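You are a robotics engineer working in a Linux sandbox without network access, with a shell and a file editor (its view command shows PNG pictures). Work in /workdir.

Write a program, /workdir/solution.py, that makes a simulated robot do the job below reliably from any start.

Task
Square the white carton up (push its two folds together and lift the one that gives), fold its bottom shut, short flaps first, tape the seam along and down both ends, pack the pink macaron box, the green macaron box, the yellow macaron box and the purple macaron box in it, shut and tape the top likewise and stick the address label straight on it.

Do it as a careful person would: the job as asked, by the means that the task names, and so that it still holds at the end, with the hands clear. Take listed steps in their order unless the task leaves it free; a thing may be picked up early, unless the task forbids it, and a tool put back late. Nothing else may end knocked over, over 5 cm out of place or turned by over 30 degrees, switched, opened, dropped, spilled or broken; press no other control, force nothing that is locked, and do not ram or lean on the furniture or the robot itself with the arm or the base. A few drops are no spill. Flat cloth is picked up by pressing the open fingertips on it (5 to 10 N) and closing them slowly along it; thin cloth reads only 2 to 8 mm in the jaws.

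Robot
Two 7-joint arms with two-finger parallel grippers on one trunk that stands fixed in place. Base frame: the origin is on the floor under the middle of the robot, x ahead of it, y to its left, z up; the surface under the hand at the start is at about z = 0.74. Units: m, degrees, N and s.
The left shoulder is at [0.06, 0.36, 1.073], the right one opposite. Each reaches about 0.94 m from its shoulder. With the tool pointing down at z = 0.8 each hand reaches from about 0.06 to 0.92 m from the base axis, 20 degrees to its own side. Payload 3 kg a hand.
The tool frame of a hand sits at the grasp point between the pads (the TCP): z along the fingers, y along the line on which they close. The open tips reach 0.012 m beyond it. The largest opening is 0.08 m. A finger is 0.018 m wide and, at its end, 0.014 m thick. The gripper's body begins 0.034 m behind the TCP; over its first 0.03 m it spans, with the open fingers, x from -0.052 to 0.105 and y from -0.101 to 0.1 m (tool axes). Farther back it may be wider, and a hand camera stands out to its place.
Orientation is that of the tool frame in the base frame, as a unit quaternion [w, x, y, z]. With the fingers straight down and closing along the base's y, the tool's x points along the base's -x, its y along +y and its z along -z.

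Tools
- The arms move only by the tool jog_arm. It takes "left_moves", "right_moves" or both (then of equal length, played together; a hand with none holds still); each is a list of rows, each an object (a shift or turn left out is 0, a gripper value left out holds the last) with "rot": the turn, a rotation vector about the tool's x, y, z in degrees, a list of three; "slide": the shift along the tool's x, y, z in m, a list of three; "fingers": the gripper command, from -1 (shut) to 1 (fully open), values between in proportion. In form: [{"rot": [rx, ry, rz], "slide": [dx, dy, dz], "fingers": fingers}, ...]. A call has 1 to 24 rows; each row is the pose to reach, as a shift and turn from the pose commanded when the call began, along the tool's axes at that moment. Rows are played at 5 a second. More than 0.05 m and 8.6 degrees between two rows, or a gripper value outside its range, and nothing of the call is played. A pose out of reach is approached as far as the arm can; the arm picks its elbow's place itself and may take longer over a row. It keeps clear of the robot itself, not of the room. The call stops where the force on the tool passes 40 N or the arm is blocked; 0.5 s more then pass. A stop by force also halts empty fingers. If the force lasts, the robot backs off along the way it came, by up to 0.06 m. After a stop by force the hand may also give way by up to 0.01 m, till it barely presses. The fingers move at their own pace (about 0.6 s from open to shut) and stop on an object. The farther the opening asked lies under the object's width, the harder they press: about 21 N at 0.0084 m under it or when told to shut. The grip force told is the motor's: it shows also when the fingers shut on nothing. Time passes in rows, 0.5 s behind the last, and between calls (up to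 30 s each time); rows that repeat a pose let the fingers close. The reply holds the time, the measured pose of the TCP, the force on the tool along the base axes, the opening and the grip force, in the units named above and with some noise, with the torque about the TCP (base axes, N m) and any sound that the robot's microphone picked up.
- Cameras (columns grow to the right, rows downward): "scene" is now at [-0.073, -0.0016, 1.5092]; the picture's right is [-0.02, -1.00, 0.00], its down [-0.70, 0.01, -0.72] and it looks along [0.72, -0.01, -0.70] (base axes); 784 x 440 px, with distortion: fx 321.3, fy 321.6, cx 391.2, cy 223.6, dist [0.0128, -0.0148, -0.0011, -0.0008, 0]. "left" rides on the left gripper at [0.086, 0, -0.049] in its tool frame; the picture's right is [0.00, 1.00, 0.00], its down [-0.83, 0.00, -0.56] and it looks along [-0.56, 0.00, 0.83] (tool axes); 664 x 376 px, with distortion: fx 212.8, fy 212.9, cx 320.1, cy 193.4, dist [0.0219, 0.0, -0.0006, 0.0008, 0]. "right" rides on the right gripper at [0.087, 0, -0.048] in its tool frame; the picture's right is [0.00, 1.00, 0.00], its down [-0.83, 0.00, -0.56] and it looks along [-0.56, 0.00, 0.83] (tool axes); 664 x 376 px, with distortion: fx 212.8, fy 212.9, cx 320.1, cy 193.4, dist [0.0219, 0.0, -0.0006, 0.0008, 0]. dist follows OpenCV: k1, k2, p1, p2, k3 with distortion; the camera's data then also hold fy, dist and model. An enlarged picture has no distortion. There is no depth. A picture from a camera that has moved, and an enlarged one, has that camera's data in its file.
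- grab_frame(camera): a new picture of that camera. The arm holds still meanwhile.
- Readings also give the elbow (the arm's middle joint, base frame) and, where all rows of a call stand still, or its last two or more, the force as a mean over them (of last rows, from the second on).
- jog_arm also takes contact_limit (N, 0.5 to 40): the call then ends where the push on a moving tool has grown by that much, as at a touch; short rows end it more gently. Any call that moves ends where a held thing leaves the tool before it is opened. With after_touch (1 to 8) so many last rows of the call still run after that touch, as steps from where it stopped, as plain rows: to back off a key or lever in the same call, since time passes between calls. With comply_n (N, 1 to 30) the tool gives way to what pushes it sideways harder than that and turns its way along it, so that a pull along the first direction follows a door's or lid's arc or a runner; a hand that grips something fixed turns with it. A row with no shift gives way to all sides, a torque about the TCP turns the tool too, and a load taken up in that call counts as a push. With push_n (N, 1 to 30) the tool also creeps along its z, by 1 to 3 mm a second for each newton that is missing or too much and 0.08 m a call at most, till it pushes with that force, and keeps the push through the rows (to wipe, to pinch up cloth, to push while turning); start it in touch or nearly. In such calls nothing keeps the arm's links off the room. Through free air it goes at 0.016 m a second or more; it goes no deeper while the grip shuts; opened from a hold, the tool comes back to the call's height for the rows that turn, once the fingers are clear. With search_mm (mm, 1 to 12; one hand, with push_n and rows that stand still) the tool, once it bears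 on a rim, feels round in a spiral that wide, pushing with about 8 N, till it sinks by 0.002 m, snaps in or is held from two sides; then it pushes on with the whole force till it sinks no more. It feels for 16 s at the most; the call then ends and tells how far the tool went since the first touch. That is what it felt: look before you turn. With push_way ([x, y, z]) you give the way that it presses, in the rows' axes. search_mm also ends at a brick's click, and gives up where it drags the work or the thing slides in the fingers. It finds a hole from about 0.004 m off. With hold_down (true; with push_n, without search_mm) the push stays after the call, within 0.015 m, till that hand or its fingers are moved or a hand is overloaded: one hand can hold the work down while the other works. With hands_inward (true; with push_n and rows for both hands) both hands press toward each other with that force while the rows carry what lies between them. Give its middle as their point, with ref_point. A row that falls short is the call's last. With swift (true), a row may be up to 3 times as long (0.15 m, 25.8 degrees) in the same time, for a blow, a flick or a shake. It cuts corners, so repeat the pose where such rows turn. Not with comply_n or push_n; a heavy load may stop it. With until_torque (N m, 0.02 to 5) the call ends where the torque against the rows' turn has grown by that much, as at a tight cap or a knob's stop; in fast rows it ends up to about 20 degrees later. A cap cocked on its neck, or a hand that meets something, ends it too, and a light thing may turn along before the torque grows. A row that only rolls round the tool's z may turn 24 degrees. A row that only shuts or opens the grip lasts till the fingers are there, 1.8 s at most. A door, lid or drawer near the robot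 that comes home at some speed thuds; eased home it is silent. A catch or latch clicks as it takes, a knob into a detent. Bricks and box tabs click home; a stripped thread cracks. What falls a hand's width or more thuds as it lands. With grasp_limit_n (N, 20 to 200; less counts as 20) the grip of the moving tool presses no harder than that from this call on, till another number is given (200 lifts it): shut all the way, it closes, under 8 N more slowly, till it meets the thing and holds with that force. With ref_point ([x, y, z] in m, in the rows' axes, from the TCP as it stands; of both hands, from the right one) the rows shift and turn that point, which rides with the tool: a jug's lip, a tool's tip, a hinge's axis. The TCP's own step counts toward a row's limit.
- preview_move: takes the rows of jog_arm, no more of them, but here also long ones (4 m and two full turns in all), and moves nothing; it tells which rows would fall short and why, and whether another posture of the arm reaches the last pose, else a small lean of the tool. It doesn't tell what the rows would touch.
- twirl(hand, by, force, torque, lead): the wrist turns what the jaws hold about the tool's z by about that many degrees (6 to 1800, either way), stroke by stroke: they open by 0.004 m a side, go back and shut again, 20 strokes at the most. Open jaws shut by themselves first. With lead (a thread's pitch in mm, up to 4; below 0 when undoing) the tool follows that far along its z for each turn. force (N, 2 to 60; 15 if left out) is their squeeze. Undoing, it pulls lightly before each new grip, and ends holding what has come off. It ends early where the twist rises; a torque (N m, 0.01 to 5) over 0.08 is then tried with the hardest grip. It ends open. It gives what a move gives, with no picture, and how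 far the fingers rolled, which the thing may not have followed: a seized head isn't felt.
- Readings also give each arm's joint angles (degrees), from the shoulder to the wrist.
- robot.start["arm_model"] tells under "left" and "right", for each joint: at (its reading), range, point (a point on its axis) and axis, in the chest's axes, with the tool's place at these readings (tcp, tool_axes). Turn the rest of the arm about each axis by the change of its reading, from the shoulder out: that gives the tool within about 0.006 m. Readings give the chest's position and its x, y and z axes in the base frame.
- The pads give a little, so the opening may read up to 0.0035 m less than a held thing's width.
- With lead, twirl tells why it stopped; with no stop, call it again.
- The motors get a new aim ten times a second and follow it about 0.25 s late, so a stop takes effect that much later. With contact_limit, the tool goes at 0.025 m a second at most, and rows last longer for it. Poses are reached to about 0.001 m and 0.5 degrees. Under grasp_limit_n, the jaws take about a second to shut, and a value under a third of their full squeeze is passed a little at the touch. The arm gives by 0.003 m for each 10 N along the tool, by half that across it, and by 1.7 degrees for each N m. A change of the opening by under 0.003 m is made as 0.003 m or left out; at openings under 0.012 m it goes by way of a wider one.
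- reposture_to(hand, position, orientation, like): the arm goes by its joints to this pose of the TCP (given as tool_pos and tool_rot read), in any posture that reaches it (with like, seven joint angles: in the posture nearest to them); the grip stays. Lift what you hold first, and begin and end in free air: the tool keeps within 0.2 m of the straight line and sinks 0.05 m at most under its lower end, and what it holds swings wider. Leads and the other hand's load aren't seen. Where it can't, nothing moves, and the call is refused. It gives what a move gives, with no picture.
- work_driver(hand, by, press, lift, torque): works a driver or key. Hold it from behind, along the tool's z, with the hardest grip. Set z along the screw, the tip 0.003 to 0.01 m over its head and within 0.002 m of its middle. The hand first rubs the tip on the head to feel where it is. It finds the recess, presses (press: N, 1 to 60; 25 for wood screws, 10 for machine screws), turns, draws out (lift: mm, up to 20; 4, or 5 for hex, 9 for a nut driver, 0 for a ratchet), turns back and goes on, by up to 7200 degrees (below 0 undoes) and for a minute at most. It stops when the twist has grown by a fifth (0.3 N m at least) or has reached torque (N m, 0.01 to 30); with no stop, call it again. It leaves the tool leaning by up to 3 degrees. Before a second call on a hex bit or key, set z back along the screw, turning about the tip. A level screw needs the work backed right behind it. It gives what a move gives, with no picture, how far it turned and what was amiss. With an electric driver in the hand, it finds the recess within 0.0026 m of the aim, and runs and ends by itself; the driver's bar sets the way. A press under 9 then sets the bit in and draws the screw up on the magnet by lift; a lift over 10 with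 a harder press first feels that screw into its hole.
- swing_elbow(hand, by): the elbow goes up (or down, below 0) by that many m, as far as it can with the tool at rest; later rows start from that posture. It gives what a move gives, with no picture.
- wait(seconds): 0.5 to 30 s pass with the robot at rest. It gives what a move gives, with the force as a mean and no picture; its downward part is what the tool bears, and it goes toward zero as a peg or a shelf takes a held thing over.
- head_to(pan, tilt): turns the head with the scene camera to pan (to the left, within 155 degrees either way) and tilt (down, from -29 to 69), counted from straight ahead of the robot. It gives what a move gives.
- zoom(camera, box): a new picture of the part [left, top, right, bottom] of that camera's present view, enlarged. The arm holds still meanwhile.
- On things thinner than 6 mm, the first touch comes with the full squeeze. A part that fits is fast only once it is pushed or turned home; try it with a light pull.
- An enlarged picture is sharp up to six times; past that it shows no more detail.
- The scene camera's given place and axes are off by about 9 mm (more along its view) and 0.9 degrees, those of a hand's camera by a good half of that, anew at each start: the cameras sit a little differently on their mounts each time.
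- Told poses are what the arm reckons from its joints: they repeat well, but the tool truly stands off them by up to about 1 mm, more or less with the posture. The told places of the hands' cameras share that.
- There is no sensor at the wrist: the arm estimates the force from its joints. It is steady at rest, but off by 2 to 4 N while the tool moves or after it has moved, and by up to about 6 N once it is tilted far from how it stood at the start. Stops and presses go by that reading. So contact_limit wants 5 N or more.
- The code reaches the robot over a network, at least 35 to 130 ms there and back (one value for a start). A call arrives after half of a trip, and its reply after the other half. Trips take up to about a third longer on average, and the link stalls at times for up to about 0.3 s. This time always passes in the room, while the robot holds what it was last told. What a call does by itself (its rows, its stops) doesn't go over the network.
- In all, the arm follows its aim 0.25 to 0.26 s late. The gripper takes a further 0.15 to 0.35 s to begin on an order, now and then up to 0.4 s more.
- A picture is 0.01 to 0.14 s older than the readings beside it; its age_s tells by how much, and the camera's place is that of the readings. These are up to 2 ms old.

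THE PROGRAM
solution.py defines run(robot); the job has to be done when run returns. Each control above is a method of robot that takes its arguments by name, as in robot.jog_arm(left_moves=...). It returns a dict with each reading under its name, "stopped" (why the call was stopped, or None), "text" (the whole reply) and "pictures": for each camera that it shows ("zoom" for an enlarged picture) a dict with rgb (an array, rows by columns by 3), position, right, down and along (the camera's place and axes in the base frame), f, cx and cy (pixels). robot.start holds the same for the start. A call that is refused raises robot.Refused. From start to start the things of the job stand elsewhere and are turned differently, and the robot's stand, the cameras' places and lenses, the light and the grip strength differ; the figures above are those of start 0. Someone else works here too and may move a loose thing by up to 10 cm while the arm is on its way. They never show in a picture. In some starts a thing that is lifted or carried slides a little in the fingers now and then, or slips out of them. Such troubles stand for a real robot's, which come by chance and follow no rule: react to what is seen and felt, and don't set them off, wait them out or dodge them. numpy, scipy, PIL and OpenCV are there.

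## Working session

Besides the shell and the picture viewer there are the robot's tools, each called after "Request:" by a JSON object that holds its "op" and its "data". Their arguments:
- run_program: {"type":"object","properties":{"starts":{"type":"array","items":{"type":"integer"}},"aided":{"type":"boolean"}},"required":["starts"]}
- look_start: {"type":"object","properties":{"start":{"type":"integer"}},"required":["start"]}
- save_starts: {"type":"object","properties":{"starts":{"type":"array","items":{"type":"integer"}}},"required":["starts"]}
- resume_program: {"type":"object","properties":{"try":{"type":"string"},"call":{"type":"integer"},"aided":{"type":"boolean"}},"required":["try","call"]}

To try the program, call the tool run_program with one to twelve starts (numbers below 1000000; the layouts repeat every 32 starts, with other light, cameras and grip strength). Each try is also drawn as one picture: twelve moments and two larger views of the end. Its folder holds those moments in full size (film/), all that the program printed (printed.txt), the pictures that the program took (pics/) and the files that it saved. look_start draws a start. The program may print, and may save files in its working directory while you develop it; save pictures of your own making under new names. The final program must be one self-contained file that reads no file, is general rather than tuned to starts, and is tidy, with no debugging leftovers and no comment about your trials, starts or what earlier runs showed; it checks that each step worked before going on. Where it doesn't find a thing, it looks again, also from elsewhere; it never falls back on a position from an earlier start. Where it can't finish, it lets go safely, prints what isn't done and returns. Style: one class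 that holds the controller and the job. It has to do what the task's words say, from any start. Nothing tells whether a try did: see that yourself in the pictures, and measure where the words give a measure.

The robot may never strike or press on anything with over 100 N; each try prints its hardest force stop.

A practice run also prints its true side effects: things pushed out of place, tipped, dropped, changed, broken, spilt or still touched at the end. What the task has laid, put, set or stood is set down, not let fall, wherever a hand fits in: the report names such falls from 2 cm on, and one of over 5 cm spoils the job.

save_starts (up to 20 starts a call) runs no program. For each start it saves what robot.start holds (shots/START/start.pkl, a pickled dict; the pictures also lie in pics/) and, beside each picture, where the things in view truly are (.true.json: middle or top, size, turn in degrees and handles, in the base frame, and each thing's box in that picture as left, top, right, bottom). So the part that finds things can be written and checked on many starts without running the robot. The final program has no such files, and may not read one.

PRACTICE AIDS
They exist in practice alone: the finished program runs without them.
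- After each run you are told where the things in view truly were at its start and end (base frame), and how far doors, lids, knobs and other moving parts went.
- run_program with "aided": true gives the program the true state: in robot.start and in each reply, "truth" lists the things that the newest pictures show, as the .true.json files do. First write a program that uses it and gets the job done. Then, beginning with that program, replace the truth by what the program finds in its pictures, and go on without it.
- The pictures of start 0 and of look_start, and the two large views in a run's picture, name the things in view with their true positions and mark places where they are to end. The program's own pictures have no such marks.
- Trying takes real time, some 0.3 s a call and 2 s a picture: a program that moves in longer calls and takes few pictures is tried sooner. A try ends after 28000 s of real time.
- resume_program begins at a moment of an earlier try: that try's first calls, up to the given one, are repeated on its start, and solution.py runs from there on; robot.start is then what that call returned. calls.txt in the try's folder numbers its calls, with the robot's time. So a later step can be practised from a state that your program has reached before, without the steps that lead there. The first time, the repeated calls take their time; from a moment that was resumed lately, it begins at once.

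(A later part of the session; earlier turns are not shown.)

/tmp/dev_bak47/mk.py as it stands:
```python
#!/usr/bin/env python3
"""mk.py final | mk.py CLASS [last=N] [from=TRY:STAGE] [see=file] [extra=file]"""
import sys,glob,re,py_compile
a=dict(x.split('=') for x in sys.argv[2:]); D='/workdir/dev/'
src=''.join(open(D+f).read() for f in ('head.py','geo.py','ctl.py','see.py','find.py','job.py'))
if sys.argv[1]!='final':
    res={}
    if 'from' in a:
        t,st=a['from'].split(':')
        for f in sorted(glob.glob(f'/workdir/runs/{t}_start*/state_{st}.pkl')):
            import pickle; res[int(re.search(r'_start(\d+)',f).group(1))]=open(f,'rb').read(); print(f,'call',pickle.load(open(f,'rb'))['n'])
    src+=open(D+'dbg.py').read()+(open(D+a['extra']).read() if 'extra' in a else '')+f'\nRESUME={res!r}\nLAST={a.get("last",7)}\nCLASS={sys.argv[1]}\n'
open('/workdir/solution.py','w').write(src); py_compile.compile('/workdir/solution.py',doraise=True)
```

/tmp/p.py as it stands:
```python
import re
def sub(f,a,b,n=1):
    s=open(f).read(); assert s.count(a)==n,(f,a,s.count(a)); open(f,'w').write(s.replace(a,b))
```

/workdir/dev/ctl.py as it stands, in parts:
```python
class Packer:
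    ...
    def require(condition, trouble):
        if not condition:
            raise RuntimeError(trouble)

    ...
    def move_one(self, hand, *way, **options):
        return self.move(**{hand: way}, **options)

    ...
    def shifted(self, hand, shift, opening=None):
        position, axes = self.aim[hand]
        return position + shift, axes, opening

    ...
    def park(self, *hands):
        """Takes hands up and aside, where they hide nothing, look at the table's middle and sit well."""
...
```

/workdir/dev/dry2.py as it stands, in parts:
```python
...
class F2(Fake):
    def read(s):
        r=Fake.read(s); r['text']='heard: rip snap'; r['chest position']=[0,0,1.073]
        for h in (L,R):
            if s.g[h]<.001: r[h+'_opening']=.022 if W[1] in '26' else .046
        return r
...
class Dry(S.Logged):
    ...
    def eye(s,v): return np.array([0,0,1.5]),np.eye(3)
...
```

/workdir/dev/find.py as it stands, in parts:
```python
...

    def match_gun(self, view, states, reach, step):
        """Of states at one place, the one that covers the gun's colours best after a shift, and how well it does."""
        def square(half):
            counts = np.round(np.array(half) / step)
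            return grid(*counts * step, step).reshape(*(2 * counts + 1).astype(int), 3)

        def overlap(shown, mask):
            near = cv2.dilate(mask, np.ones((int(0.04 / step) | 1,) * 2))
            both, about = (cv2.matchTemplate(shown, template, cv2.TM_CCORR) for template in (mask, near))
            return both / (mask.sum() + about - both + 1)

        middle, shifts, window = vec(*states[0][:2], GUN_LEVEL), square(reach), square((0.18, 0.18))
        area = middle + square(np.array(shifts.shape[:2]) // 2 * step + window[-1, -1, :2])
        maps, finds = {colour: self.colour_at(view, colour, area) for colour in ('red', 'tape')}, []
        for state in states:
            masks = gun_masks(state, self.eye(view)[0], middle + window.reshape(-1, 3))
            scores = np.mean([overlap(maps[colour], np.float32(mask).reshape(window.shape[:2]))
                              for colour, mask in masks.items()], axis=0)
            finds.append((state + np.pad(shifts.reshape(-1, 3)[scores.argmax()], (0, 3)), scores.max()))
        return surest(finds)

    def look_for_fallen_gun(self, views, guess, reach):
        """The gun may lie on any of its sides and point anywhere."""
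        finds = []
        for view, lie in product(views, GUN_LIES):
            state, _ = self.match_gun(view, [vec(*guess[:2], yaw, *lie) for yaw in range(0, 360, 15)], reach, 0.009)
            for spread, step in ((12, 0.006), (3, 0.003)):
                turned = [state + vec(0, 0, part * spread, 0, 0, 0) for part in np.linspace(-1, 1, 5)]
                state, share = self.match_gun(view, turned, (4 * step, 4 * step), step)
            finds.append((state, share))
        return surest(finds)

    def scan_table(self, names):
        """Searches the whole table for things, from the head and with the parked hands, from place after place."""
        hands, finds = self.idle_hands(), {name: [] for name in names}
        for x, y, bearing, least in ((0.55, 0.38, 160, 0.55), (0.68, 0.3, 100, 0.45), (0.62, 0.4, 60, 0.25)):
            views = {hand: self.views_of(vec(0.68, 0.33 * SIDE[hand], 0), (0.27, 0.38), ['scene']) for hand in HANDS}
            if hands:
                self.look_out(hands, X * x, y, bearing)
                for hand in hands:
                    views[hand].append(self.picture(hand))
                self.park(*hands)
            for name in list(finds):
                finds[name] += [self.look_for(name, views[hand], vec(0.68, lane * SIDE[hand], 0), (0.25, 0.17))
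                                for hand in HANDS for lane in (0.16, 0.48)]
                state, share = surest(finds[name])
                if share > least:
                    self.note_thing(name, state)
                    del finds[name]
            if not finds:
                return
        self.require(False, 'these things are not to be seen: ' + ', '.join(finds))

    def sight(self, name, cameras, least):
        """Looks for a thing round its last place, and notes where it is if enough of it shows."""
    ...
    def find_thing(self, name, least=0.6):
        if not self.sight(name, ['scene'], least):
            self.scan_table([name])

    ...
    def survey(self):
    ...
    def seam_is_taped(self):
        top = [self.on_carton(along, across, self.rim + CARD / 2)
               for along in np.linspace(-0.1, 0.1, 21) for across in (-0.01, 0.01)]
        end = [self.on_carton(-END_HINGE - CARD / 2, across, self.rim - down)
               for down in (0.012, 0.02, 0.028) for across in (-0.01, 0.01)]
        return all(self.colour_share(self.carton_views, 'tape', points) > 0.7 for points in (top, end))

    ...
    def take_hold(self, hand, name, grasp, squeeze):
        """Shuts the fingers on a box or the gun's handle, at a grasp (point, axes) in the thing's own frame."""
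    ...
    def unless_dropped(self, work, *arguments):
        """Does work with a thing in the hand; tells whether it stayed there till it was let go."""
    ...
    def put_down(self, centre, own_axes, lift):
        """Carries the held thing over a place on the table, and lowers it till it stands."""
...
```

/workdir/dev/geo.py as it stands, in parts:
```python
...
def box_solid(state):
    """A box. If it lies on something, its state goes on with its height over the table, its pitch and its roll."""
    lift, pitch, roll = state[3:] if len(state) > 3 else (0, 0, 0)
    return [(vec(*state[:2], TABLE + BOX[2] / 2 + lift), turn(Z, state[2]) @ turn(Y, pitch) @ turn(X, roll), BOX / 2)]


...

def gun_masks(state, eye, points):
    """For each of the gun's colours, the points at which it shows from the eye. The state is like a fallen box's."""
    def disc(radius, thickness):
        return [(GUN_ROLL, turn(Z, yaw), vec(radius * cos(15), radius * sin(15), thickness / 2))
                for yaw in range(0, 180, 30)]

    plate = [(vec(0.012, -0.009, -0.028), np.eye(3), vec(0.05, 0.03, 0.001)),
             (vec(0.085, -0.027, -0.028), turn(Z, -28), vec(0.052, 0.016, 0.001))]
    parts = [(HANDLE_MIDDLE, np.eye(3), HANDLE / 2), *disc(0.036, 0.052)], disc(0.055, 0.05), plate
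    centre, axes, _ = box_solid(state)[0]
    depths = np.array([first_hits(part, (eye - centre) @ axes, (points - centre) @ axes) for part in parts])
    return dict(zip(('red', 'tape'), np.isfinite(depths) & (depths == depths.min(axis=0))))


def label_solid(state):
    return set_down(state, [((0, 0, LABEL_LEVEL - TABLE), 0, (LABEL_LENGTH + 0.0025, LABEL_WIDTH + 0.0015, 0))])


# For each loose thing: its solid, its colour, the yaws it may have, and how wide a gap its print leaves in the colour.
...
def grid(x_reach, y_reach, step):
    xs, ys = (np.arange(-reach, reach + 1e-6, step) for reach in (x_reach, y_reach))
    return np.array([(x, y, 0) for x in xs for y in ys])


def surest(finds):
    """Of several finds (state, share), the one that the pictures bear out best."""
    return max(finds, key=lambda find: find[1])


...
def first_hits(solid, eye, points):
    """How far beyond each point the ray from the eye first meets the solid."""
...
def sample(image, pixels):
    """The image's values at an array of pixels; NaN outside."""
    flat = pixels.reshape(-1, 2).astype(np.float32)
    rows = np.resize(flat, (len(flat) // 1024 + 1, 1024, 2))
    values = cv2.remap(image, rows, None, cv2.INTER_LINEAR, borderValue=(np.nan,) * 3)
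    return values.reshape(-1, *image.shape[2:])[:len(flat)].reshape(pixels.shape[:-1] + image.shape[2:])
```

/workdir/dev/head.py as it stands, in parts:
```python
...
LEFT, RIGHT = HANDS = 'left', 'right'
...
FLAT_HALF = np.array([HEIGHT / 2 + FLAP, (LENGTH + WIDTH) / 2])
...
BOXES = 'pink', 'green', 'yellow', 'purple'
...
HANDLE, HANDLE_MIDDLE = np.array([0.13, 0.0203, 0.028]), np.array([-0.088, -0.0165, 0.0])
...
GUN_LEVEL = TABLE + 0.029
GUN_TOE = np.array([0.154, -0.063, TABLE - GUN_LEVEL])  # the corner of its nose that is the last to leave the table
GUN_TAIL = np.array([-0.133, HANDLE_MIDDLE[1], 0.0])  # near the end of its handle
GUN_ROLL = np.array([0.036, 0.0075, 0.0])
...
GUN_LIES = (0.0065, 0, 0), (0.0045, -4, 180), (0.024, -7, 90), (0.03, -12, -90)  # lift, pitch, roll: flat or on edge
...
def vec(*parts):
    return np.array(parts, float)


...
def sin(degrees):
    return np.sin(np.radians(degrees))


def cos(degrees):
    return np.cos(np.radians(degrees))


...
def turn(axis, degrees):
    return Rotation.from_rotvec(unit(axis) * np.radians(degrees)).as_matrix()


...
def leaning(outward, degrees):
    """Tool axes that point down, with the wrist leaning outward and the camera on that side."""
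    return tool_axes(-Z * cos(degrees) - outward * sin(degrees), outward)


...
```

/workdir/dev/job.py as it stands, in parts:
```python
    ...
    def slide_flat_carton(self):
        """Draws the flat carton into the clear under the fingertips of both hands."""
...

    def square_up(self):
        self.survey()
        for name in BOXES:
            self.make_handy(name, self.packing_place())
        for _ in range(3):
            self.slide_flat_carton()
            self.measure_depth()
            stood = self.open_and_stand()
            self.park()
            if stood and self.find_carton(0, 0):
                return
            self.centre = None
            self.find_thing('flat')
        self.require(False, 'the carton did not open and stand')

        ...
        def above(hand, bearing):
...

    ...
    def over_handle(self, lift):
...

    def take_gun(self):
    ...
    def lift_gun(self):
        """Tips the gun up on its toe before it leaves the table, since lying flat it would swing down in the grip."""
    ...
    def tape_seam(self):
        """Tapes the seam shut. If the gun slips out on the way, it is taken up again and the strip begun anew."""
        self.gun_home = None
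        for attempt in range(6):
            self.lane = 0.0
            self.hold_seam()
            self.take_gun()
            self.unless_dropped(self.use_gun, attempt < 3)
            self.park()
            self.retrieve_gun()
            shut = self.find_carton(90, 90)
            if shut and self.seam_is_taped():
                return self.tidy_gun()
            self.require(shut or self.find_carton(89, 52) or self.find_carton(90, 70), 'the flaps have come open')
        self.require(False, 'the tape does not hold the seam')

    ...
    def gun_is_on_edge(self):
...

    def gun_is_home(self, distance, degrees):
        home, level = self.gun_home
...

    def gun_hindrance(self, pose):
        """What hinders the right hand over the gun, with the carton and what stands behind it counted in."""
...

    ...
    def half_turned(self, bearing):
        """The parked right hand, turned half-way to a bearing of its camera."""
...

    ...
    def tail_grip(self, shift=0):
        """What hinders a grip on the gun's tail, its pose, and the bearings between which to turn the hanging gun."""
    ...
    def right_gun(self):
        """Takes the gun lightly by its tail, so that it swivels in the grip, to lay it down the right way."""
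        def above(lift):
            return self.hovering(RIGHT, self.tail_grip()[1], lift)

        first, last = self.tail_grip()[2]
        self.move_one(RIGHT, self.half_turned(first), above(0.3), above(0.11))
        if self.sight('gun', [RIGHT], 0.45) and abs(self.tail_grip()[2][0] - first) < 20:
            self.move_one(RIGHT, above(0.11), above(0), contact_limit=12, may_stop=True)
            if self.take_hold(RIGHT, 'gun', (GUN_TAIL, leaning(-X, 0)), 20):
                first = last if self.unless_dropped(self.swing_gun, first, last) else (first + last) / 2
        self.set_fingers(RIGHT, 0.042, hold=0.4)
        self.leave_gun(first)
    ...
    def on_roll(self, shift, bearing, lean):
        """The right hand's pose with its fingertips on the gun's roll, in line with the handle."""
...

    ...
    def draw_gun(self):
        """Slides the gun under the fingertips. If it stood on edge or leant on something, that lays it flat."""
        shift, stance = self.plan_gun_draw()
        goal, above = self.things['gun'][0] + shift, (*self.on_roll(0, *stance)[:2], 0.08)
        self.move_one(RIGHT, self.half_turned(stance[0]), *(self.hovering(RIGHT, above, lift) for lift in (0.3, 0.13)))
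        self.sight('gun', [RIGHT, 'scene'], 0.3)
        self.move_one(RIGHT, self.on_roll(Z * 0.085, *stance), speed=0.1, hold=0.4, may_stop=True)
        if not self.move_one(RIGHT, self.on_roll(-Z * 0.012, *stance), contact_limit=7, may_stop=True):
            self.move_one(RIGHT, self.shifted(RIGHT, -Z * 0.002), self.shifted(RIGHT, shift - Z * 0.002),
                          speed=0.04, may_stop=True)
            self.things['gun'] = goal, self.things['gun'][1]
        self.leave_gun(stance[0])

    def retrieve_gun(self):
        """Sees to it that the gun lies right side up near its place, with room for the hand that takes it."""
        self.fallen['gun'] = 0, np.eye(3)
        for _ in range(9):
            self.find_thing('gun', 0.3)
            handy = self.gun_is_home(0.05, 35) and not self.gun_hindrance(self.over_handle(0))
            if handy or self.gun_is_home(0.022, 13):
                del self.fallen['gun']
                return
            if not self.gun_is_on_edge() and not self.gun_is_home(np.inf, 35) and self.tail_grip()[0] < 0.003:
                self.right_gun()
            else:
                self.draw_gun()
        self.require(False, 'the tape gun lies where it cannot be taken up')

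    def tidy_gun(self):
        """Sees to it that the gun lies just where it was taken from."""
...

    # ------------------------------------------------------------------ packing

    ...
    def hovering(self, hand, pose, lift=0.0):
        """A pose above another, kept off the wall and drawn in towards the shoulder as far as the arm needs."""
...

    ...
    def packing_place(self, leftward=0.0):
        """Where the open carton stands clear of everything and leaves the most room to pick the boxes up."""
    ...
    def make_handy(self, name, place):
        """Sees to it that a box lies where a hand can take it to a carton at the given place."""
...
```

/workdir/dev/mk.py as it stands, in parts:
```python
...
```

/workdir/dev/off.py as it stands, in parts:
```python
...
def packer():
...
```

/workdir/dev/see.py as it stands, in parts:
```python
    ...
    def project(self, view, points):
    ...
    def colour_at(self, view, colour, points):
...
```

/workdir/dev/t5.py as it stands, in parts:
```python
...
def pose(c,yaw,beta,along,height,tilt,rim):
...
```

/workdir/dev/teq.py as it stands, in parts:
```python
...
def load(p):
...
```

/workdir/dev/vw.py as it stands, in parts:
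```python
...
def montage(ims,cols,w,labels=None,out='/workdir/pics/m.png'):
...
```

View /workdir/pics/m.png

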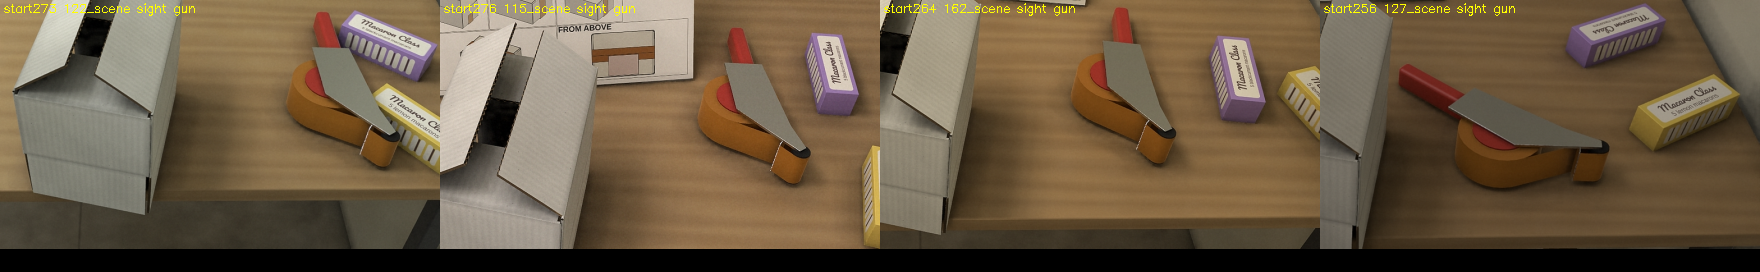

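```bash
cd /workdir/dev && python3 - <<'EOF'
exec(open('/tmp/p.py').read())
s=open('find.py').read()
a=s.index('    def match_gun'); b=s.index('    def scan_table')
s=s[:a]+'''    def match_gun(self, view, states, reach, step):
        """Of states at one place, the one that covers the gun's colours best after a shift, and how well it does."""
        def square(counts):
            return grid(*counts * step, step).reshape(*2 * counts + 1, 3)

        def overlap(shown, mask):
            near = cv2.dilate(mask, np.ones((int(0.04 / step) | 1,) * 2))
            both, about = (cv2.matchTemplate(shown, template, cv2.TM_CCORR) for template in (mask, near))
            return both / (mask.sum() + about - both + 1)

        shifts, margin = (np.round(vec(*half) / step).astype(int) for half in (reach, (0.17, 0.17)))
        middle, window, finds = vec(*states[0][:2], GUN_LEVEL), square(margin), []
        maps = {colour: self.colour_at(view, colour, middle + square(shifts + margin)) for colour in ('red', 'tape')}
        for state in states:
            masks = gun_masks(state, self.eye(view)[0], middle + window.reshape(-1, 3))
            scores = np.mean([overlap(maps[colour], np.float32(mask).reshape(window.shape[:2]))
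                              for colour, mask in masks.items()], axis=0)
            finds.append((state + np.pad(square(shifts).reshape(-1, 3)[scores.argmax()], (0, 3)), scores.max()))
        return surest(finds)

    def look_for_fallen_gun(self, views, guess, reach):
        """The gun may lie on any side and point anywhere. If no way fits well, it counts as standing on edge."""
        def refined(view, state, degrees, step):
            turned = [state + vec(0, 0, part * degrees, 0, 0, 0) for part in np.linspace(-1, 1, 5)]
            return *self.match_gun(view, turned, (4 * step, 4 * step), step), view

        rough = [(view, self.match_gun(view, [vec(*guess[:2], yaw, *lie) for yaw in range(0, 360, 15)], reach, 0.01)[0])
                 for view, lie in product(views, GUN_LIES)]
        state, _, view = surest(refined(view, state, 12, 0.006) for view, state in rough)
        state, share, _ = refined(view, state, 3, 0.003)
        return vec(*state[:5], state[5] if share > 0.62 else 90), share

'''+s[b:]
open('find.py','w').write(s)

sub('job.py','''        self.survey()
        for name in BOXES:
            self.make_handy(name, self.packing_place())
        for _ in range(3):
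''','''        self.survey()
        for name in sorted(BOXES, key=self.is_behind_flat_carton):
            if self.is_behind_flat_carton(name):
                self.slide_flat_carton()
            self.make_handy(name, self.packing_place())
        for _ in range(3):
''')
sub('job.py','''    def square_up(self):
''','''    def is_behind_flat_carton(self, name):
        x, y, _ = self.things[name][0] - self.things['flat'][0]
        return x > FLAT_HALF[0] and abs(y) < FLAT_HALF[1] + 0.04

    def square_up(self):
''')
sub('job.py','''            if shut and self.seam_is_taped():
                return self.tidy_gun()
''','''            if shut and self.seam_is_taped():
                return
''')
sub('job.py','''        def above(lift):
            return self.hovering(RIGHT, self.tail_grip()[1], lift)

        first, last = self.tail_grip()[2]
        self.move_one(RIGHT, self.half_turned(first), above(0.3), above(0.11))
        if self.sight('gun', [RIGHT], 0.45) and abs(self.tail_grip()[2][0] - first) < 20:
            self.move_one(RIGHT, above(0.11), above(0), contact_limit=12, may_stop=True)
            if self.take_hold(RIGHT, 'gun', (GUN_TAIL, leaning(-X, 0)), 20):
                first = last if self.unless_dropped(self.swing_gun, first, last) else (first + last) / 2
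''','''        _, pose, (first, last) = self.tail_grip()
        self.move_one(RIGHT, self.half_turned(first), *(self.hovering(RIGHT, pose, lift) for lift in (0.3, 0.07)),
                      may_stop=True)
        self.move_one(RIGHT, pose, contact_limit=12, may_stop=True)
        if self.aim[RIGHT][0][2] < pose[0][2] + 0.01 and self.take_hold(RIGHT, 'gun', (GUN_TAIL, leaning(-X, 0)), 20):
            first = last if self.unless_dropped(self.swing_gun, first, last) else (first + last) / 2
''')
sub('job.py','''        goal, above = self.things['gun'][0] + shift, (*self.on_roll(0, *stance)[:2], 0.08)
        self.move_one(RIGHT, self.half_turned(stance[0]), *(self.hovering(RIGHT, above, lift) for lift in (0.3, 0.13)))
        self.sight('gun', [RIGHT, 'scene'], 0.3)
        self.move_one(RIGHT, self.on_roll(Z * 0.085, *stance), speed=0.1, hold=0.4, may_stop=True)
        if not self.move_one(RIGHT, self.on_roll(-Z * 0.012, *stance), contact_limit=7, may_stop=True):
            self.move_one(RIGHT, self.shifted(RIGHT, -Z * 0.002), self.shifted(RIGHT, shift - Z * 0.002),
                          speed=0.04, may_stop=True)
            self.things['gun'] = goal, self.things['gun'][1]
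''','''        pose, press = self.on_roll(-Z * 0.012, *stance), -Z * 0.0035
        self.move_one(RIGHT, self.half_turned(stance[0]), *(self.hovering(RIGHT, pose, lift) for lift in (0.3, 0.1)),
                      hold=0.4, may_stop=True)
        if not self.move_one(RIGHT, pose, contact_limit=8, may_stop=True):
            self.move_one(RIGHT, self.shifted(RIGHT, press), self.shifted(RIGHT, shift + press), speed=0.04, may_stop=True)
            self.things['gun'] = self.things['gun'][0] + shift, self.things['gun'][1]
''')
s=open('job.py').read()
a=s.index('    def retrieve_gun'); b=s.index('    # ------------------------------------------------------------------ packing')
s=s[:a]+'''    def replace_gun(self):
        """Takes up a gun that lies a little out of place, and sets it down where it belongs."""
        self.take_gun()
        self.unless_dropped(lambda: (self.lift_gun(), self.put_down(*self.gun_home, 0.12)))
        self.park(RIGHT)

    def retrieve_gun(self):
        """Sees to it that the gun lies just where it was taken from, however it may have fallen."""
        for _ in range(12):
            self.fallen['gun'] = 0, np.eye(3)
            self.find_thing('gun', 0.66)
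            nearly_home = self.gun_is_home(0.05, 35) and not self.gun_hindrance(self.over_handle(0))
            if self.gun_is_home(0.022, 13):
                del self.fallen['gun']
                return
            if nearly_home:
                del self.fallen['gun']
                self.replace_gun()
            elif self.gun_is_on_edge() or self.gun_is_home(np.inf, 35) or self.tail_grip()[0] > 0.003:
                self.draw_gun()
            else:
                self.right_gun()
        self.require(False, 'the tape gun cannot be brought back to its place')

'''+s[b:]
open('job.py','w').write(s)
sub('head.py','GUN_TAIL = np.array([-0.133,','GUN_TAIL = np.array([-0.135,')
EOF
python3 t54.py 1 2 6 24 27 47 49 50 51 35; cat dry5.py; grep -n "tidy_gun" *.py
```

```text
1 252 tilt 176 yaw 146 -> 180 0.67 err [3 0] 0 0.67 off 0.02 1.3s
2 256 tilt 176 yaw -162 -> 180 0.77 err [ 2 -1] -2 0.77 off 0.07 1.3s
6 257 tilt 0 yaw 29 -> 0 0.86 err [0 1] 2 0.86 off 0.07 1.3s
24 265 tilt 0 yaw -116 -> 0 0.71 err [0 3] -1 0.71 off 0.02 1.3s
27 268 tilt 0 yaw -133 -> 90 0.54 err [ 12 -59] -16 0.54 off 0.17 1.1s
47 217 tilt 177 yaw -3 -> 180 0.75 err [ 0 -3] 0 0.75 off 0.11 1.3s
49 198 tilt 90 yaw -3 -> 90 0.84 err [-5 -2] 0 0.84 off 0.06 1.3s
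50 210 tilt 149 yaw -17 -> 90 0.57 err [26  8] 5 0.57 off 0.06 1.2s
51 215 tilt 90 yaw -15 -> 90 0.64 err [78  0] 0 0.64 off 0.16 1.1s
35 273 tilt 176 yaw 164 -> 180 0.76 err [-1 -1] 0 0.76 off 0.04 1.3s
"""dry run of the gun's recoveries"""
import sys
src=open('/workdir/dev/dry2.py').read().split("Dry(f).run()")[0]; exec(src)
P=Dry(f); P.survey(); P.centre=P.work_place(S.RIM_BOTTOM_UP); P.yaw=P.work_yaw; P.stage='2'
c,y=P.things['gun']; P.gun_home=(c+S.Z*S.GUN_LEVEL,S.turn(S.Z,y)); builtins.print('home',c,y,'carton',P.centre)
rng=np.random.default_rng(NO); state={}
def find(n,*a): P.fallen['gun']=(0,S.turn(S.heading(P.things['gun'][1]),state['roll']))
P.find_thing=find
od,osw,op=P.draw_gun,P.swing_gun,P.plan_gun_draw
def plan(): r=op(); builtins.print('  draw',np.round(r[0],3),r[1]); state['goal']=P.things['gun'][0]+r[0]; return r
def draw():
    od(); P.things['gun']=state['goal'],P.things['gun'][1]
    if state['roll']==90: state['roll']=180
def swing_(a,b): builtins.print('  swing',round(a),round(b)); osw(a,b); state['roll']=0
P.draw_gun,P.swing_gun,P.plan_gun_draw=draw,swing_,plan
mv=P.move
P.move=lambda *a,**k:mv(*a,**k) and k.get('contact_limit')!=7
for k in range(6):
    while True:
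        p=c+S.vec(rng.uniform(-.1,.12),rng.uniform(-.08,.2),0); yw=rng.uniform(-180,180) if k%2 else rng.uniform(-50,50); state['roll']=rng.choice([0,90,180]); P.things['gun']=p,yw; find('gun')
        if min(S.rectangle_gap(P.clutter(but='gun'),*q) for q in P.gun_parts())>0: break
    builtins.print('case',np.round(p[:2],3),round(yw),state['roll'])
    try: P.retrieve_gun()
    except RuntimeError as e: builtins.print('ERR',e); P.held=None; P.park()
```

```bash
cd /workdir/dev && cat > t55.py <<'EOF'
exec(open('off.py').read())
A=pickle.load(open('/tmp/gunviews.pkl','rb')); ims=[]
for i in (1,14,35,50):
    v=A[i]; P=packer(); P.corrections=v['corrections']; t=v['t']
    st,sh=P.look_for_fallen_gun([v],v['things']['gun'][0],(.12,.12))
    if i==50: st[5]=180
    pts=vec(*st[:2],GUN_LEVEL)+grid(.17,.17,.002); n=171
    m=gun_masks(st,P.eye(v)[0],pts)
    rgb=np.nan_to_num(sample(v['rgb'].astype(np.float32),P.project(v,pts))).reshape(n,n,3).astype(np.uint8)
    ims.append(rgb[::-1,::-1])
    for c in m:
        L=P.colour_at(v,c,pts); ims.append((np.stack([L,m[c]*1.,m[c]*1.],1)*255).reshape(n,n,3).astype(np.uint8)[::-1,::-1])
vw.montage([cv2.resize(i,None,fx=2,fy=2) for i in ims],6,300)
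EOF
python3 t55.py
```

```text
(no output)
```

View /workdir/pics/m.png

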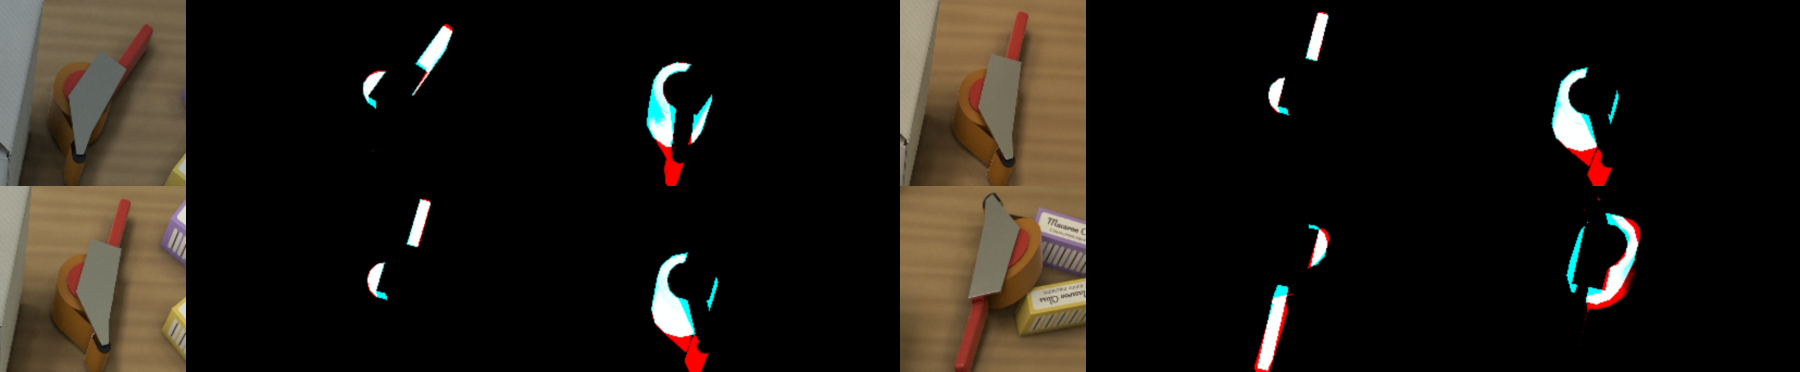

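```bash
cd /workdir/dev && python3 - <<'EOF'
exec(open('/tmp/p.py').read())
s=open('geo.py').read()
a=s.index('def gun_masks'); b=s.index('def label_solid')
s=s[:a]+'''def gun_masks(state, eye, points):
    """For each of the gun's colours, the points at which it shows from the eye. The state is like a fallen box's."""
    def part(*blocks):
        return [(vec(*middle), turn(Z, yaw), vec(*size) / 2) for middle, yaw, size in blocks]

    def disc(radius, thickness):
        return [(GUN_ROLL, yaw, (2 * radius * cos(15), 2 * radius * sin(15), thickness)) for yaw in range(0, 180, 30)]

    red = part((HANDLE_MIDDLE, 0, HANDLE), *disc(0.0355, 0.052))
    tape = part(((0.118, -0.024, 0), -42, (0.085, 0.004, 0.048)), *disc(0.054, 0.05))
    plate = part(((0.012, -0.007, -0.028), 0, (0.1, 0.056, 0.002)), ((0.05, -0.032, -0.028), -8, (0.17, 0.028, 0.002)),
                 ((0.09, -0.023, -0.028), -41, (0.1, 0.028, 0.002)))
    centre, axes, _ = box_solid(state)[0]
    depths = vec(*(first_hits(solid, (eye - centre) @ axes, (points - centre) @ axes) for solid in (red, tape, plate)))
    return dict(zip(('red', 'tape'), np.isfinite(depths) & (depths == depths.min(axis=0))))


'''+s[b:]
open('geo.py','w').write(s)
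EOF
python3 t54.py | cut -c1-70 | awk '{printf "%-70s", $0; if (NR%2==0) print ""}'
```

```text
0 252 tilt 176 yaw 147 -> 90 0.32 err [96 -9] 21 0.32 off 0.16 1.5s   1 252 tilt 176 yaw 146 -> 180 0.72 err [3 0] 0 0.72 off 0.02 1.4s     
2 256 tilt 176 yaw -162 -> 180 0.85 err [ 2 -1] -2 0.85 off 0.07 1.5s 3 256 tilt 176 yaw -136 -> 180 0.89 err [ 1 -1] -2 0.89 off 0.06 1.6s 
4 256 tilt 176 yaw -131 -> 180 0.89 err [1 0] -1 0.89 off 0.02 1.5s   5 256 tilt 180 yaw -130 -> 180 0.83 err [ 4 -1] -6 0.83 off 0.01 1.3s 
6 257 tilt 0 yaw 29 -> 0 0.83 err [0 1] 1 0.83 off 0.07 1.4s          7 257 tilt 0 yaw 29 -> 0 0.82 err [-2 -1] 1 0.82 off 0.00 1.4s        
8 258 tilt 0 yaw 1 -> 0 0.85 err [1 0] 0 0.85 off 0.00 1.4s           9 258 tilt 176 yaw 159 -> 180 0.84 err [-3 -1] 0 0.84 off 0.11 1.4s   
10 258 tilt 176 yaw 159 -> 180 0.84 err [-3 -2] -2 0.84 off 0.00 1.5s 11 264 tilt 0 yaw -24 -> 0 0.84 err [ 0 -2] 0 0.84 off 0.03 1.4s      
12 264 tilt 176 yaw -145 -> 180 0.88 err [2 0] -2 0.88 off 0.10 1.4s  13 264 tilt 176 yaw 172 -> 180 0.86 err [ 1 -1] -1 0.86 off 0.10 1.4s 
14 264 tilt 176 yaw 167 -> 180 0.83 err [ 3 -1] -2 0.83 off 0.02 1.5s 15 264 tilt 176 yaw -162 -> 180 0.87 err [ 4 -1] -2 0.87 off 0.06 1.6s
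16 264 tilt 176 yaw -148 -> 180 0.88 err [ 1 -1] -2 0.88 off 0.11 1.4s17 265 tilt 176 yaw 22 -> 180 0.80 err [ 1 -2] -1 0.80 off 0.07 1.5s  
18 265 tilt 176 yaw 23 -> 180 0.81 err [ 1 -1] 0 0.81 off 0.01 1.5s   19 265 tilt 0 yaw 11 -> 0 0.84 err [3 2] 1 0.84 off 0.00 1.6s         
20 265 tilt 0 yaw -109 -> 90 0.25 err [-38 -76] -28 0.25 off 0.02 1.5s21 265 tilt 0 yaw -107 -> 90 0.27 err [129  79] -103 0.27 off 0.02 1.6
22 265 tilt 0 yaw -107 -> 90 0.24 err [ 78 -46] -68 0.24 off 0.02 1.4s23 265 tilt 0 yaw -118 -> 90 0.38 err [ 34 -27] 94 0.38 off 0.03 1.6s 
24 265 tilt 0 yaw -116 -> 0 0.71 err [0 3] -1 0.71 off 0.02 1.5s      25 268 tilt 0 yaw -170 -> 90 0.17 err [  22 -112] 80 0.17 off 0.25 1.6
26 268 tilt 0 yaw -2 -> 0 0.84 err [1 2] 0 0.84 off 0.01 1.4s         27 268 tilt 0 yaw -133 -> 90 0.52 err [ 14 -66] -18 0.52 off 0.17 1.4s
28 268 tilt 0 yaw -130 -> 0 0.81 err [4 1] 1 0.81 off 0.03 1.3s       29 268 tilt 0 yaw -130 -> 0 0.81 err [1 1] 1 0.81 off 0.00 1.5s       
30 269 tilt 176 yaw -113 -> 180 0.82 err [4 0] -1 0.82 off 0.10 1.5s  31 269 tilt 176 yaw -117 -> 180 0.86 err [ 2 -1] -2 0.86 off 0.02 1.4s
32 269 tilt 176 yaw -117 -> 180 0.86 err [2 0] -2 0.86 off 0.01 1.3s  33 273 tilt 176 yaw 179 -> 90 0.35 err [ 22 -42] 52 0.35 off 0.20 1.4s
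34 273 tilt 176 yaw 178 -> 180 0.87 err [0 0] -1 0.87 off 0.15 1.4s   35 273 tilt 176 yaw 164 -> 180 0.81 err [-1 -1] 0 0.81 off 0.04 1.4s  
36 276 tilt 176 yaw 178 -> 90 0.49 err [ 15 -19] -13 0.49 off 0.17 1.337 276 tilt 176 yaw 173 -> 180 0.83 err [0 0] -2 0.83 off 0.02 1.4s   
38 276 tilt 176 yaw -168 -> 180 0.86 err [-1  0] -2 0.86 off 0.03 1.5s39 276 tilt 176 yaw -169 -> 180 0.86 err [-1  0] 0 0.86 off 0.02 1.4s 
40 276 tilt 176 yaw -147 -> 180 0.87 err [0 1] -2 0.87 off 0.05 1.4s  41 285 tilt 176 yaw 6 -> 90 0.24 err [ 54 -45] -27 0.24 off 0.19 1.4s 
42 285 tilt 176 yaw 6 -> 90 0.33 err [8 5] -6 0.33 off 0.17 1.4s      43 285 tilt 176 yaw -3 -> 180 0.79 err [ 1 -3] -2 0.79 off 0.05 1.5s  
44 209 tilt 176 yaw 51 -> 180 0.84 err [ 0 -2] -2 0.84 off 0.07 1.4s  45 209 tilt 0 yaw 3 -> 0 0.82 err [-1 -1] 0 0.82 off 0.00 1.4s        
46 217 tilt 0 yaw 3 -> 0 0.84 err [ 3 -1] 2 0.84 off 0.00 1.4s        47 217 tilt 177 yaw -3 -> 180 0.78 err [ 0 -3] 0 0.78 off 0.11 1.5s   
48 198 tilt 0 yaw 2 -> 0 0.84 err [-3 -1] 1 0.84 off 0.00 1.4s        49 198 tilt 90 yaw -3 -> 90 0.84 err [-2 -5] -2 0.84 off 0.06 1.6s    
50 210 tilt 149 yaw -17 -> 90 0.58 err [26  8] 5 0.58 off 0.06 1.5s   51 215 tilt 90 yaw -15 -> 90 0.63 err [78  0] 0 0.63 off 0.16 1.4s    
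```

```bash
cd /workdir/dev && sed -i "s/k.get('contact_limit')!=7/not (k.get('contact_limit')==8 and not P.held)/; s/^mv=P.move/def rep(): builtins.print('  replace'); P.things['gun']=c,y\nP.replace_gun=rep\nmv=P.move/" dry5.py && ./mk.py Logged && LINK=.03 python3 dry5.py 3 2>&1 | tail -32 | cut -c1-160; ./mk.py Exp extra=x9.py last=2
```

```text
2 take_posture:440<park:436 repost right 0.0 0.0 [ 16. -14.  -9. 125.   8.  67. -86.]
case [ 0.635 -0.21 ] -8 90
  draw [0.099 0.079 0.   ] (-90, 0)
  draw [-0.02 -0.12  0.  ] (-45, 0)
  swing -188 2
2 take_posture:440<park:436 repost right 0.0 0.0 [ 16. -14.  -9. 125.   8.  67. -86.]
case [ 0.728 -0.21 ] 9 90
  draw [-0.034 -0.101  0.   ] (-90, 0)
  swing -171 2
2 take_posture:440<park:436 repost right 0.0 0.0 [ 16. -14.  -9. 125.   8.  67. -86.]
case [ 0.776 -0.063] -78 0
  draw [ 0.058 -0.148  0.   ] (-45, 0)
  draw [-0.    0.04  0.  ] (-90, 0)
  draw [-0.   -0.04  0.  ] (-90, 0)
  draw [-0.    0.04  0.  ] (-90, 0)
  draw [-0.   -0.04  0.  ] (-90, 0)
  draw [-0.    0.04  0.  ] (-90, 0)
  draw [-0.   -0.04  0.  ] (-90, 0)
  draw [-0.    0.04  0.  ] (-90, 0)
  draw [-0.   -0.04  0.  ] (-90, 0)
  draw [-0.    0.04  0.  ] (-90, 0)
  draw [-0.   -0.04  0.  ] (-90, 0)
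  draw [-0.    0.04  0.  ] (-90, 0)
ERR the tape gun cannot be brought back to its place
case [ 0.767 -0.249] -50 90
  draw [0.047 0.058 0.   ] (-90, 0)
  draw [-0.   -0.08  0.  ] (-180, 25)
  swing -50 -178
2 take_posture:440<park:436 repost right 0.0 0.0 [ 16. -14.  -9. 125.   8.  67. -86.]
case [ 0.828 -0.247] -67 0
  swing -67 2
2 take_posture:440<park:436 repost right 0.0 0.0 [ 16. -14.  -9. 125.   8.  67. -86.]
```

Request:
{"op": "run_program", "data": {"starts": [252,256,257,258,264,265,266,268,269,273,276,285], "aided": true}}

```text
start 252: the program ran to its end; ended at 458 s after 201 calls; force stops 2, the hardest at 40 N; side effects: none; picture: runs/050_start252/film.png
truly, at the start (base frame, m): white carton middle [0.695, 0.13, 0.742], turned -90.0 degrees; pink macaron box middle [0.669, 0.347, 0.762], turned 176.0 degrees; white carton inside top [0.645, 0.13, 0.823], turned -90.0 degrees; green macaron box middle [0.685, 0.477, 0.762], turned -7.0 degrees; yellow macaron box middle [0.61, -0.41, 0.762], turned 142.0 degrees; purple macaron box middle [0.752, -0.46, 0.762], turned -70.0 degrees; address label middle [0.805, 0.35, 0.815], turned -90.0 degrees; white carton right bottom flap middle [0.603, -0.065, 0.745], turned to -0.0 degrees (shut 90.0, open 0.0); white carton back bottom flap middle [0.599, -0.03, 0.751], turned to 0.0 degrees (shut 90.0, open 0.0); white carton left bottom flap middle [0.602, 0.165, 0.748], turned to 0.0 degrees (shut 90.0, open 0.0); white carton front bottom flap middle [0.599, 0.13, 0.742], turned to 0.0 degrees (shut 90.0, open 0.0); red tape gun middle [0.714, -0.251, 0.769], turned 2.0 degrees; white carton back wall middle [0.695, -0.03, 0.751], turned to 178.0 degrees (shut 90.0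, open 0.0); white carton left wall middle [0.695, 0.165, 0.748], turned to 2.0 degrees (shut 90.0, open 0.0); white carton back top flap middle [0.791, -0.03, 0.751], turned to 0.0 degrees (shut 90.0, open 0.0); white carton left top flap middle [0.787, 0.165, 0.748], turned to 0.0 degrees (shut 90.0, open 0.0)
truly, at the end (base frame, m): white carton middle [0.612, 0.114, 0.876], turned 172.0 degrees; pink macaron box middle [0.669, 0.347, 0.762], turned 176.0 degrees; white carton inside top [0.6, 0.033, 0.926], turned 172.0 degrees; green macaron box middle [0.685, 0.477, 0.762], turned -7.0 degrees; yellow macaron box middle [0.61, -0.41, 0.762], turned 142.0 degrees; purple macaron box middle [0.752, -0.46, 0.762], turned -70.0 degrees; address label middle [0.805, 0.35, 0.815], turned -90.0 degrees; white carton front bottom flap middle [0.607, 0.082, 0.957], turned to 52.1 degrees (shut 90.0, open 0.0); white carton right bottom flap middle [0.521, 0.043, 0.929], turned to 88.8 degrees (shut 90.0, open 0.0); white carton back bottom flap middle [0.586, -0.015, 0.957], turned to 52.9 degrees (shut 90.0, open 0.0); white carton back wall middle [0.582, -0.047, 0.876], turned to 92.4 degrees (shut 90.0, open 0.0); white carton right wall middle [0.481, 0.05, 0.876], turned to 87.6 degrees (shut 90.0, open 0.0); white carton left bottom flap middle [0.672, 0.024, 0.929], turned to 88.8 degrees (shut 90.0, open 0.0); white carton front top flap middle [0.612, 0.113, 0.78], turned to 1.5 degrees (shut 90.0, open 0.0); white carton left wall middle [0.712, 0.017, 0.876], turned to 87.6 degrees (shut 90.0, open 0.0); red tape gun middle [0.759, -0.222, 0.767], turned -99.0 degrees
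truly, parts that move: white carton right bottom flap turns from 90 (shut) to 0 (open) degrees: -0 at the start, -0 to 121.7 on the way, 88.8 at the end; white carton back bottom flap turns from 90 (shut) to 0 (open) degrees: 0 at the start, -78.8 to 90.4 on the way, 52.9 at the end; white carton left bottom flap turns from 90 (shut) to 0 (open) degrees: 0 at the start, 0 to 122.4 on the way, 88.8 at the end; white carton front bottom flap turns from 90 (shut) to 0 (open) degrees: 0 at the start, -78.2 to 89.6 on the way, 52.1 at the end; white carton back wall turns from 90 (shut) to 0 (open) degrees: 178 at the start, 53.6 to 178 on the way, 92.4 at the end; white carton left wall turns from 90 (shut) to 0 (open) degrees: 2 at the start, 2 to 126.4 on the way, 87.6 at the end; white carton back top flap turns from 90 (shut) to 0 (open) degrees: 0 at the start, -1.3 to 3.1 on the way, 0.4 at the end; white carton left top flap turns from 90 (shut) to 0 (open) degrees: 0 at the start, 0 to 0.1 on the way, 0.1 at the end
Stopped because the tape gun cannot be brought back to its place. Not done: tape the bottom

start 256: the program did not end by itself; ended at 21319 s after 27196 calls; force stops 2, the hardest at 40 N; side effects: none; picture: runs/050_start256/film.png
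truly, at the start (base frame, m): white carton middle [0.615, 0.119, 0.742], turned -71.0 degrees; pink macaron box middle [0.623, 0.31, 0.762], turned -176.0 degrees; white carton inside top [0.568, 0.103, 0.823], turned -71.0 degrees; green macaron box middle [0.604, 0.462, 0.762], turned -57.0 degrees; yellow macaron box middle [0.685, -0.491, 0.762], turned -63.0 degrees; purple macaron box middle [0.852, -0.442, 0.762], turned 114.0 degrees; address label middle [0.795, 0.37, 0.815], turned -111.0 degrees; red tape gun middle [0.677, -0.237, 0.769], turned -3.0 degrees; white carton back bottom flap middle [0.575, -0.063, 0.751], turned to 0.0 degrees (shut 90.0, open 0.0); white carton back wall middle [0.667, -0.032, 0.751], turned to 178.0 degrees (shut 90.0, open 0.0); white carton left bottom flap middle [0.517, 0.123, 0.748], turned to 0.0 degrees (shut 90.0, open 0.0); white carton left wall middle [0.604, 0.152, 0.748], turned to 2.0 degrees (shut 90.0, open 0.0); white carton back top flap middle [0.758, -0.002, 0.751], turned to 0.0 degrees (shut 90.0, open 0.0); white carton front bottom flap middle [0.524, 0.088, 0.742], turned to 0.0 degrees (shut 90.0, open 0.0); white carton left top flap middle [0.692, 0.182, 0.748], turned to 0.0 degrees (shut 90.0, open 0.0); white carton front top flap middle [0.707, 0.15, 0.742], turned to 0.0 degrees (shut 90.0, open 0.0)
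truly, at the end (base frame, m): white carton middle [0.157, -0.229, 0.143], turned 39.0 degrees; pink macaron box middle [0.623, 0.31, 0.762], turned -176.0 degrees; white carton inside top [0.18, -0.257, 0.055], turned 39.0 degrees; green macaron box middle [0.604, 0.462, 0.762], turned -57.0 degrees; yellow macaron box middle [0.685, -0.491, 0.762], turned -63.0 degrees; purple macaron box middle [0.852, -0.442, 0.762], turned 114.0 degrees; address label middle [0.795, 0.37, 0.815], turned -111.0 degrees; red tape gun middle [0.975, -0.09, 0.791], turned 82.0 degrees; leaflet middle [1.091, 0.007, 0.873], turned -86.0 degrees
truly, parts that move: white carton back bottom flap turns from 90 (shut) to 0 (open) degrees: 0 at the start, -77.8 to 90.3 on the way, 62.5 at the end; white carton back wall turns from 90 (shut) to 0 (open) degrees: 178 at the start, 53.7 to 178 on the way, 90.3 at the end; white carton left bottom flap turns from 90 (shut) to 0 (open) degrees: 0 at the start, 0 to 123.3 on the way, 88.4 at the end; white carton left wall turns from 90 (shut) to 0 (open) degrees: 2 at the start, 2 to 126.3 on the way, 89.7 at the end; white carton back top flap turns from 90 (shut) to 0 (open) degrees: 0 at the start, -2.8 to 4.3 on the way, 4.3 at the end; white carton front bottom flap turns from 90 (shut) to 0 (open) degrees: 0 at the start, -78.6 to 90.3 on the way, 67.6 at the end; white carton left top flap turns from 90 (shut) to 0 (open) degrees: 0 at the start, -1.2 to 0 on the way, -1.2 at the end; white carton front top flap turns from 90 (shut) to 0 (open) degrees: 0 at the start, -0.9 to 1.8 on the way, -0.9 at the end

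start 257: the program ran to its end; ended at 345 s after 170 calls; force stops 0; side effects: none; picture: runs/050_start257/film.png
truly, at the start (base frame, m): white carton middle [0.596, 0.204, 0.742], turned -86.0 degrees; pink macaron box middle [0.575, 0.362, 0.762], turned 1.0 degrees; white carton inside top [0.547, 0.201, 0.823], turned -86.0 degrees; green macaron box middle [0.519, 0.527, 0.762], turned 130.0 degrees; yellow macaron box middle [0.721, -0.419, 0.762], turned 26.0 degrees; purple macaron box middle [0.745, -0.325, 0.762], turned -1.0 degrees; address label middle [0.755, 0.4, 0.815], turned -90.0 degrees; red tape gun middle [0.664, -0.201, 0.769], turned 2.0 degrees; white carton right wall middle [0.61, 0.009, 0.745], turned to 2.0 degrees (shut 90.0, open 0.0); white carton left wall middle [0.593, 0.239, 0.748], turned to 2.0 degrees (shut 90.0, open 0.0); white carton right top flap middle [0.702, 0.016, 0.745], turned to -0.0 degrees (shut 90.0, open 0.0); white carton left top flap middle [0.686, 0.246, 0.748], turned to 0.0 degrees (shut 90.0, open 0.0); white carton right bottom flap middle [0.518, 0.003, 0.745], turned to -0.0 degrees (shut 90.0, open 0.0); white carton back wall middle [0.608, 0.045, 0.751], turned to 178.0 degrees (shut 90.0, open 0.0); label feeder middle [0.781, 0.4, 0.777], turned -90.0 degrees; white carton left bottom flap middle [0.501, 0.232, 0.748], turned to 0.0 degrees (shut 90.0, open 0.0)
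truly, at the end (base frame, m): white carton middle [0.577, 0.092, 0.876], turned 168.0 degrees; pink macaron box middle [0.592, 0.379, 0.762], turned 1.0 degrees; white carton inside top [0.561, 0.012, 0.926], turned 168.0 degrees; green macaron box middle [0.519, 0.527, 0.762], turned 130.0 degrees; yellow macaron box middle [0.721, -0.419, 0.762], turned 26.0 degrees; purple macaron box middle [0.745, -0.325, 0.762], turned -1.0 degrees; address label middle [0.755, 0.4, 0.815], turned -90.0 degrees; white carton front bottom flap middle [0.571, 0.06, 0.957], turned to 53.0 degrees (shut 90.0, open 0.0); white carton back bottom flap middle [0.544, -0.035, 0.957], turned to 52.9 degrees (shut 90.0, open 0.0); white carton right bottom flap middle [0.483, 0.026, 0.929], turned to 88.8 degrees (shut 90.0, open 0.0); white carton back wall middle [0.538, -0.067, 0.876], turned to 92.4 degrees (shut 90.0, open 0.0); white carton left bottom flap middle [0.633, -0.002, 0.929], turned to 88.8 degrees (shut 90.0, open 0.0); white carton right wall middle [0.443, 0.036, 0.876], turned to 87.6 degrees (shut 90.0, open 0.0); white carton left wall middle [0.672, -0.011, 0.876], turned to 87.6 degrees (shut 90.0, open 0.0); white carton front top flap middle [0.577, 0.091, 0.78], turned to 1.3 degrees (shut 90.0, open 0.0); red tape gun middle [0.666, -0.208, 0.769], turned 1.0 degrees
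truly, parts that move: white carton right wall turns from 90 (shut) to 0 (open) degrees: 2 at the start, 2 to 125.5 on the way, 87.6 at the end; white carton left wall turns from 90 (shut) to 0 (open) degrees: 2 at the start, 2 to 125.5 on the way, 87.6 at the end; white carton right top flap turns from 90 (shut) to 0 (open) degrees: -0 at the start, -0 to -0 on the way, -0 at the end; white carton left top flap turns from 90 (shut) to 0 (open) degrees: 0 at the start, 0 to 0 on the way, 0 at the end; white carton right bottom flap turns from 90 (shut) to 0 (open) degrees: -0 at the start, -0 to 121.9 on the way, 88.8 at the end; white carton back wall turns from 90 (shut) to 0 (open) degrees: 178 at the start, 54.5 to 178 on the way, 92.4 at the end; white carton left bottom flap turns from 90 (shut) to 0 (open) degrees: 0 at the start, 0 to 119.1 on the way, 88.8 at the end; white carton front bottom flap turns from 90 (shut) to 0 (open) degrees: 0 at the start, -78 to 90 on the way, 53 at the end
Stopped because stopped in row 11 (right hand): the arm was blocked (forearm on something outside); the commanded pose is now the measured one. Not done: tape the bottom

start 258: the program ran to its end; ended at 1047 s after 387 calls; force stops 0; side effects: none; picture: runs/050_start258/film.png
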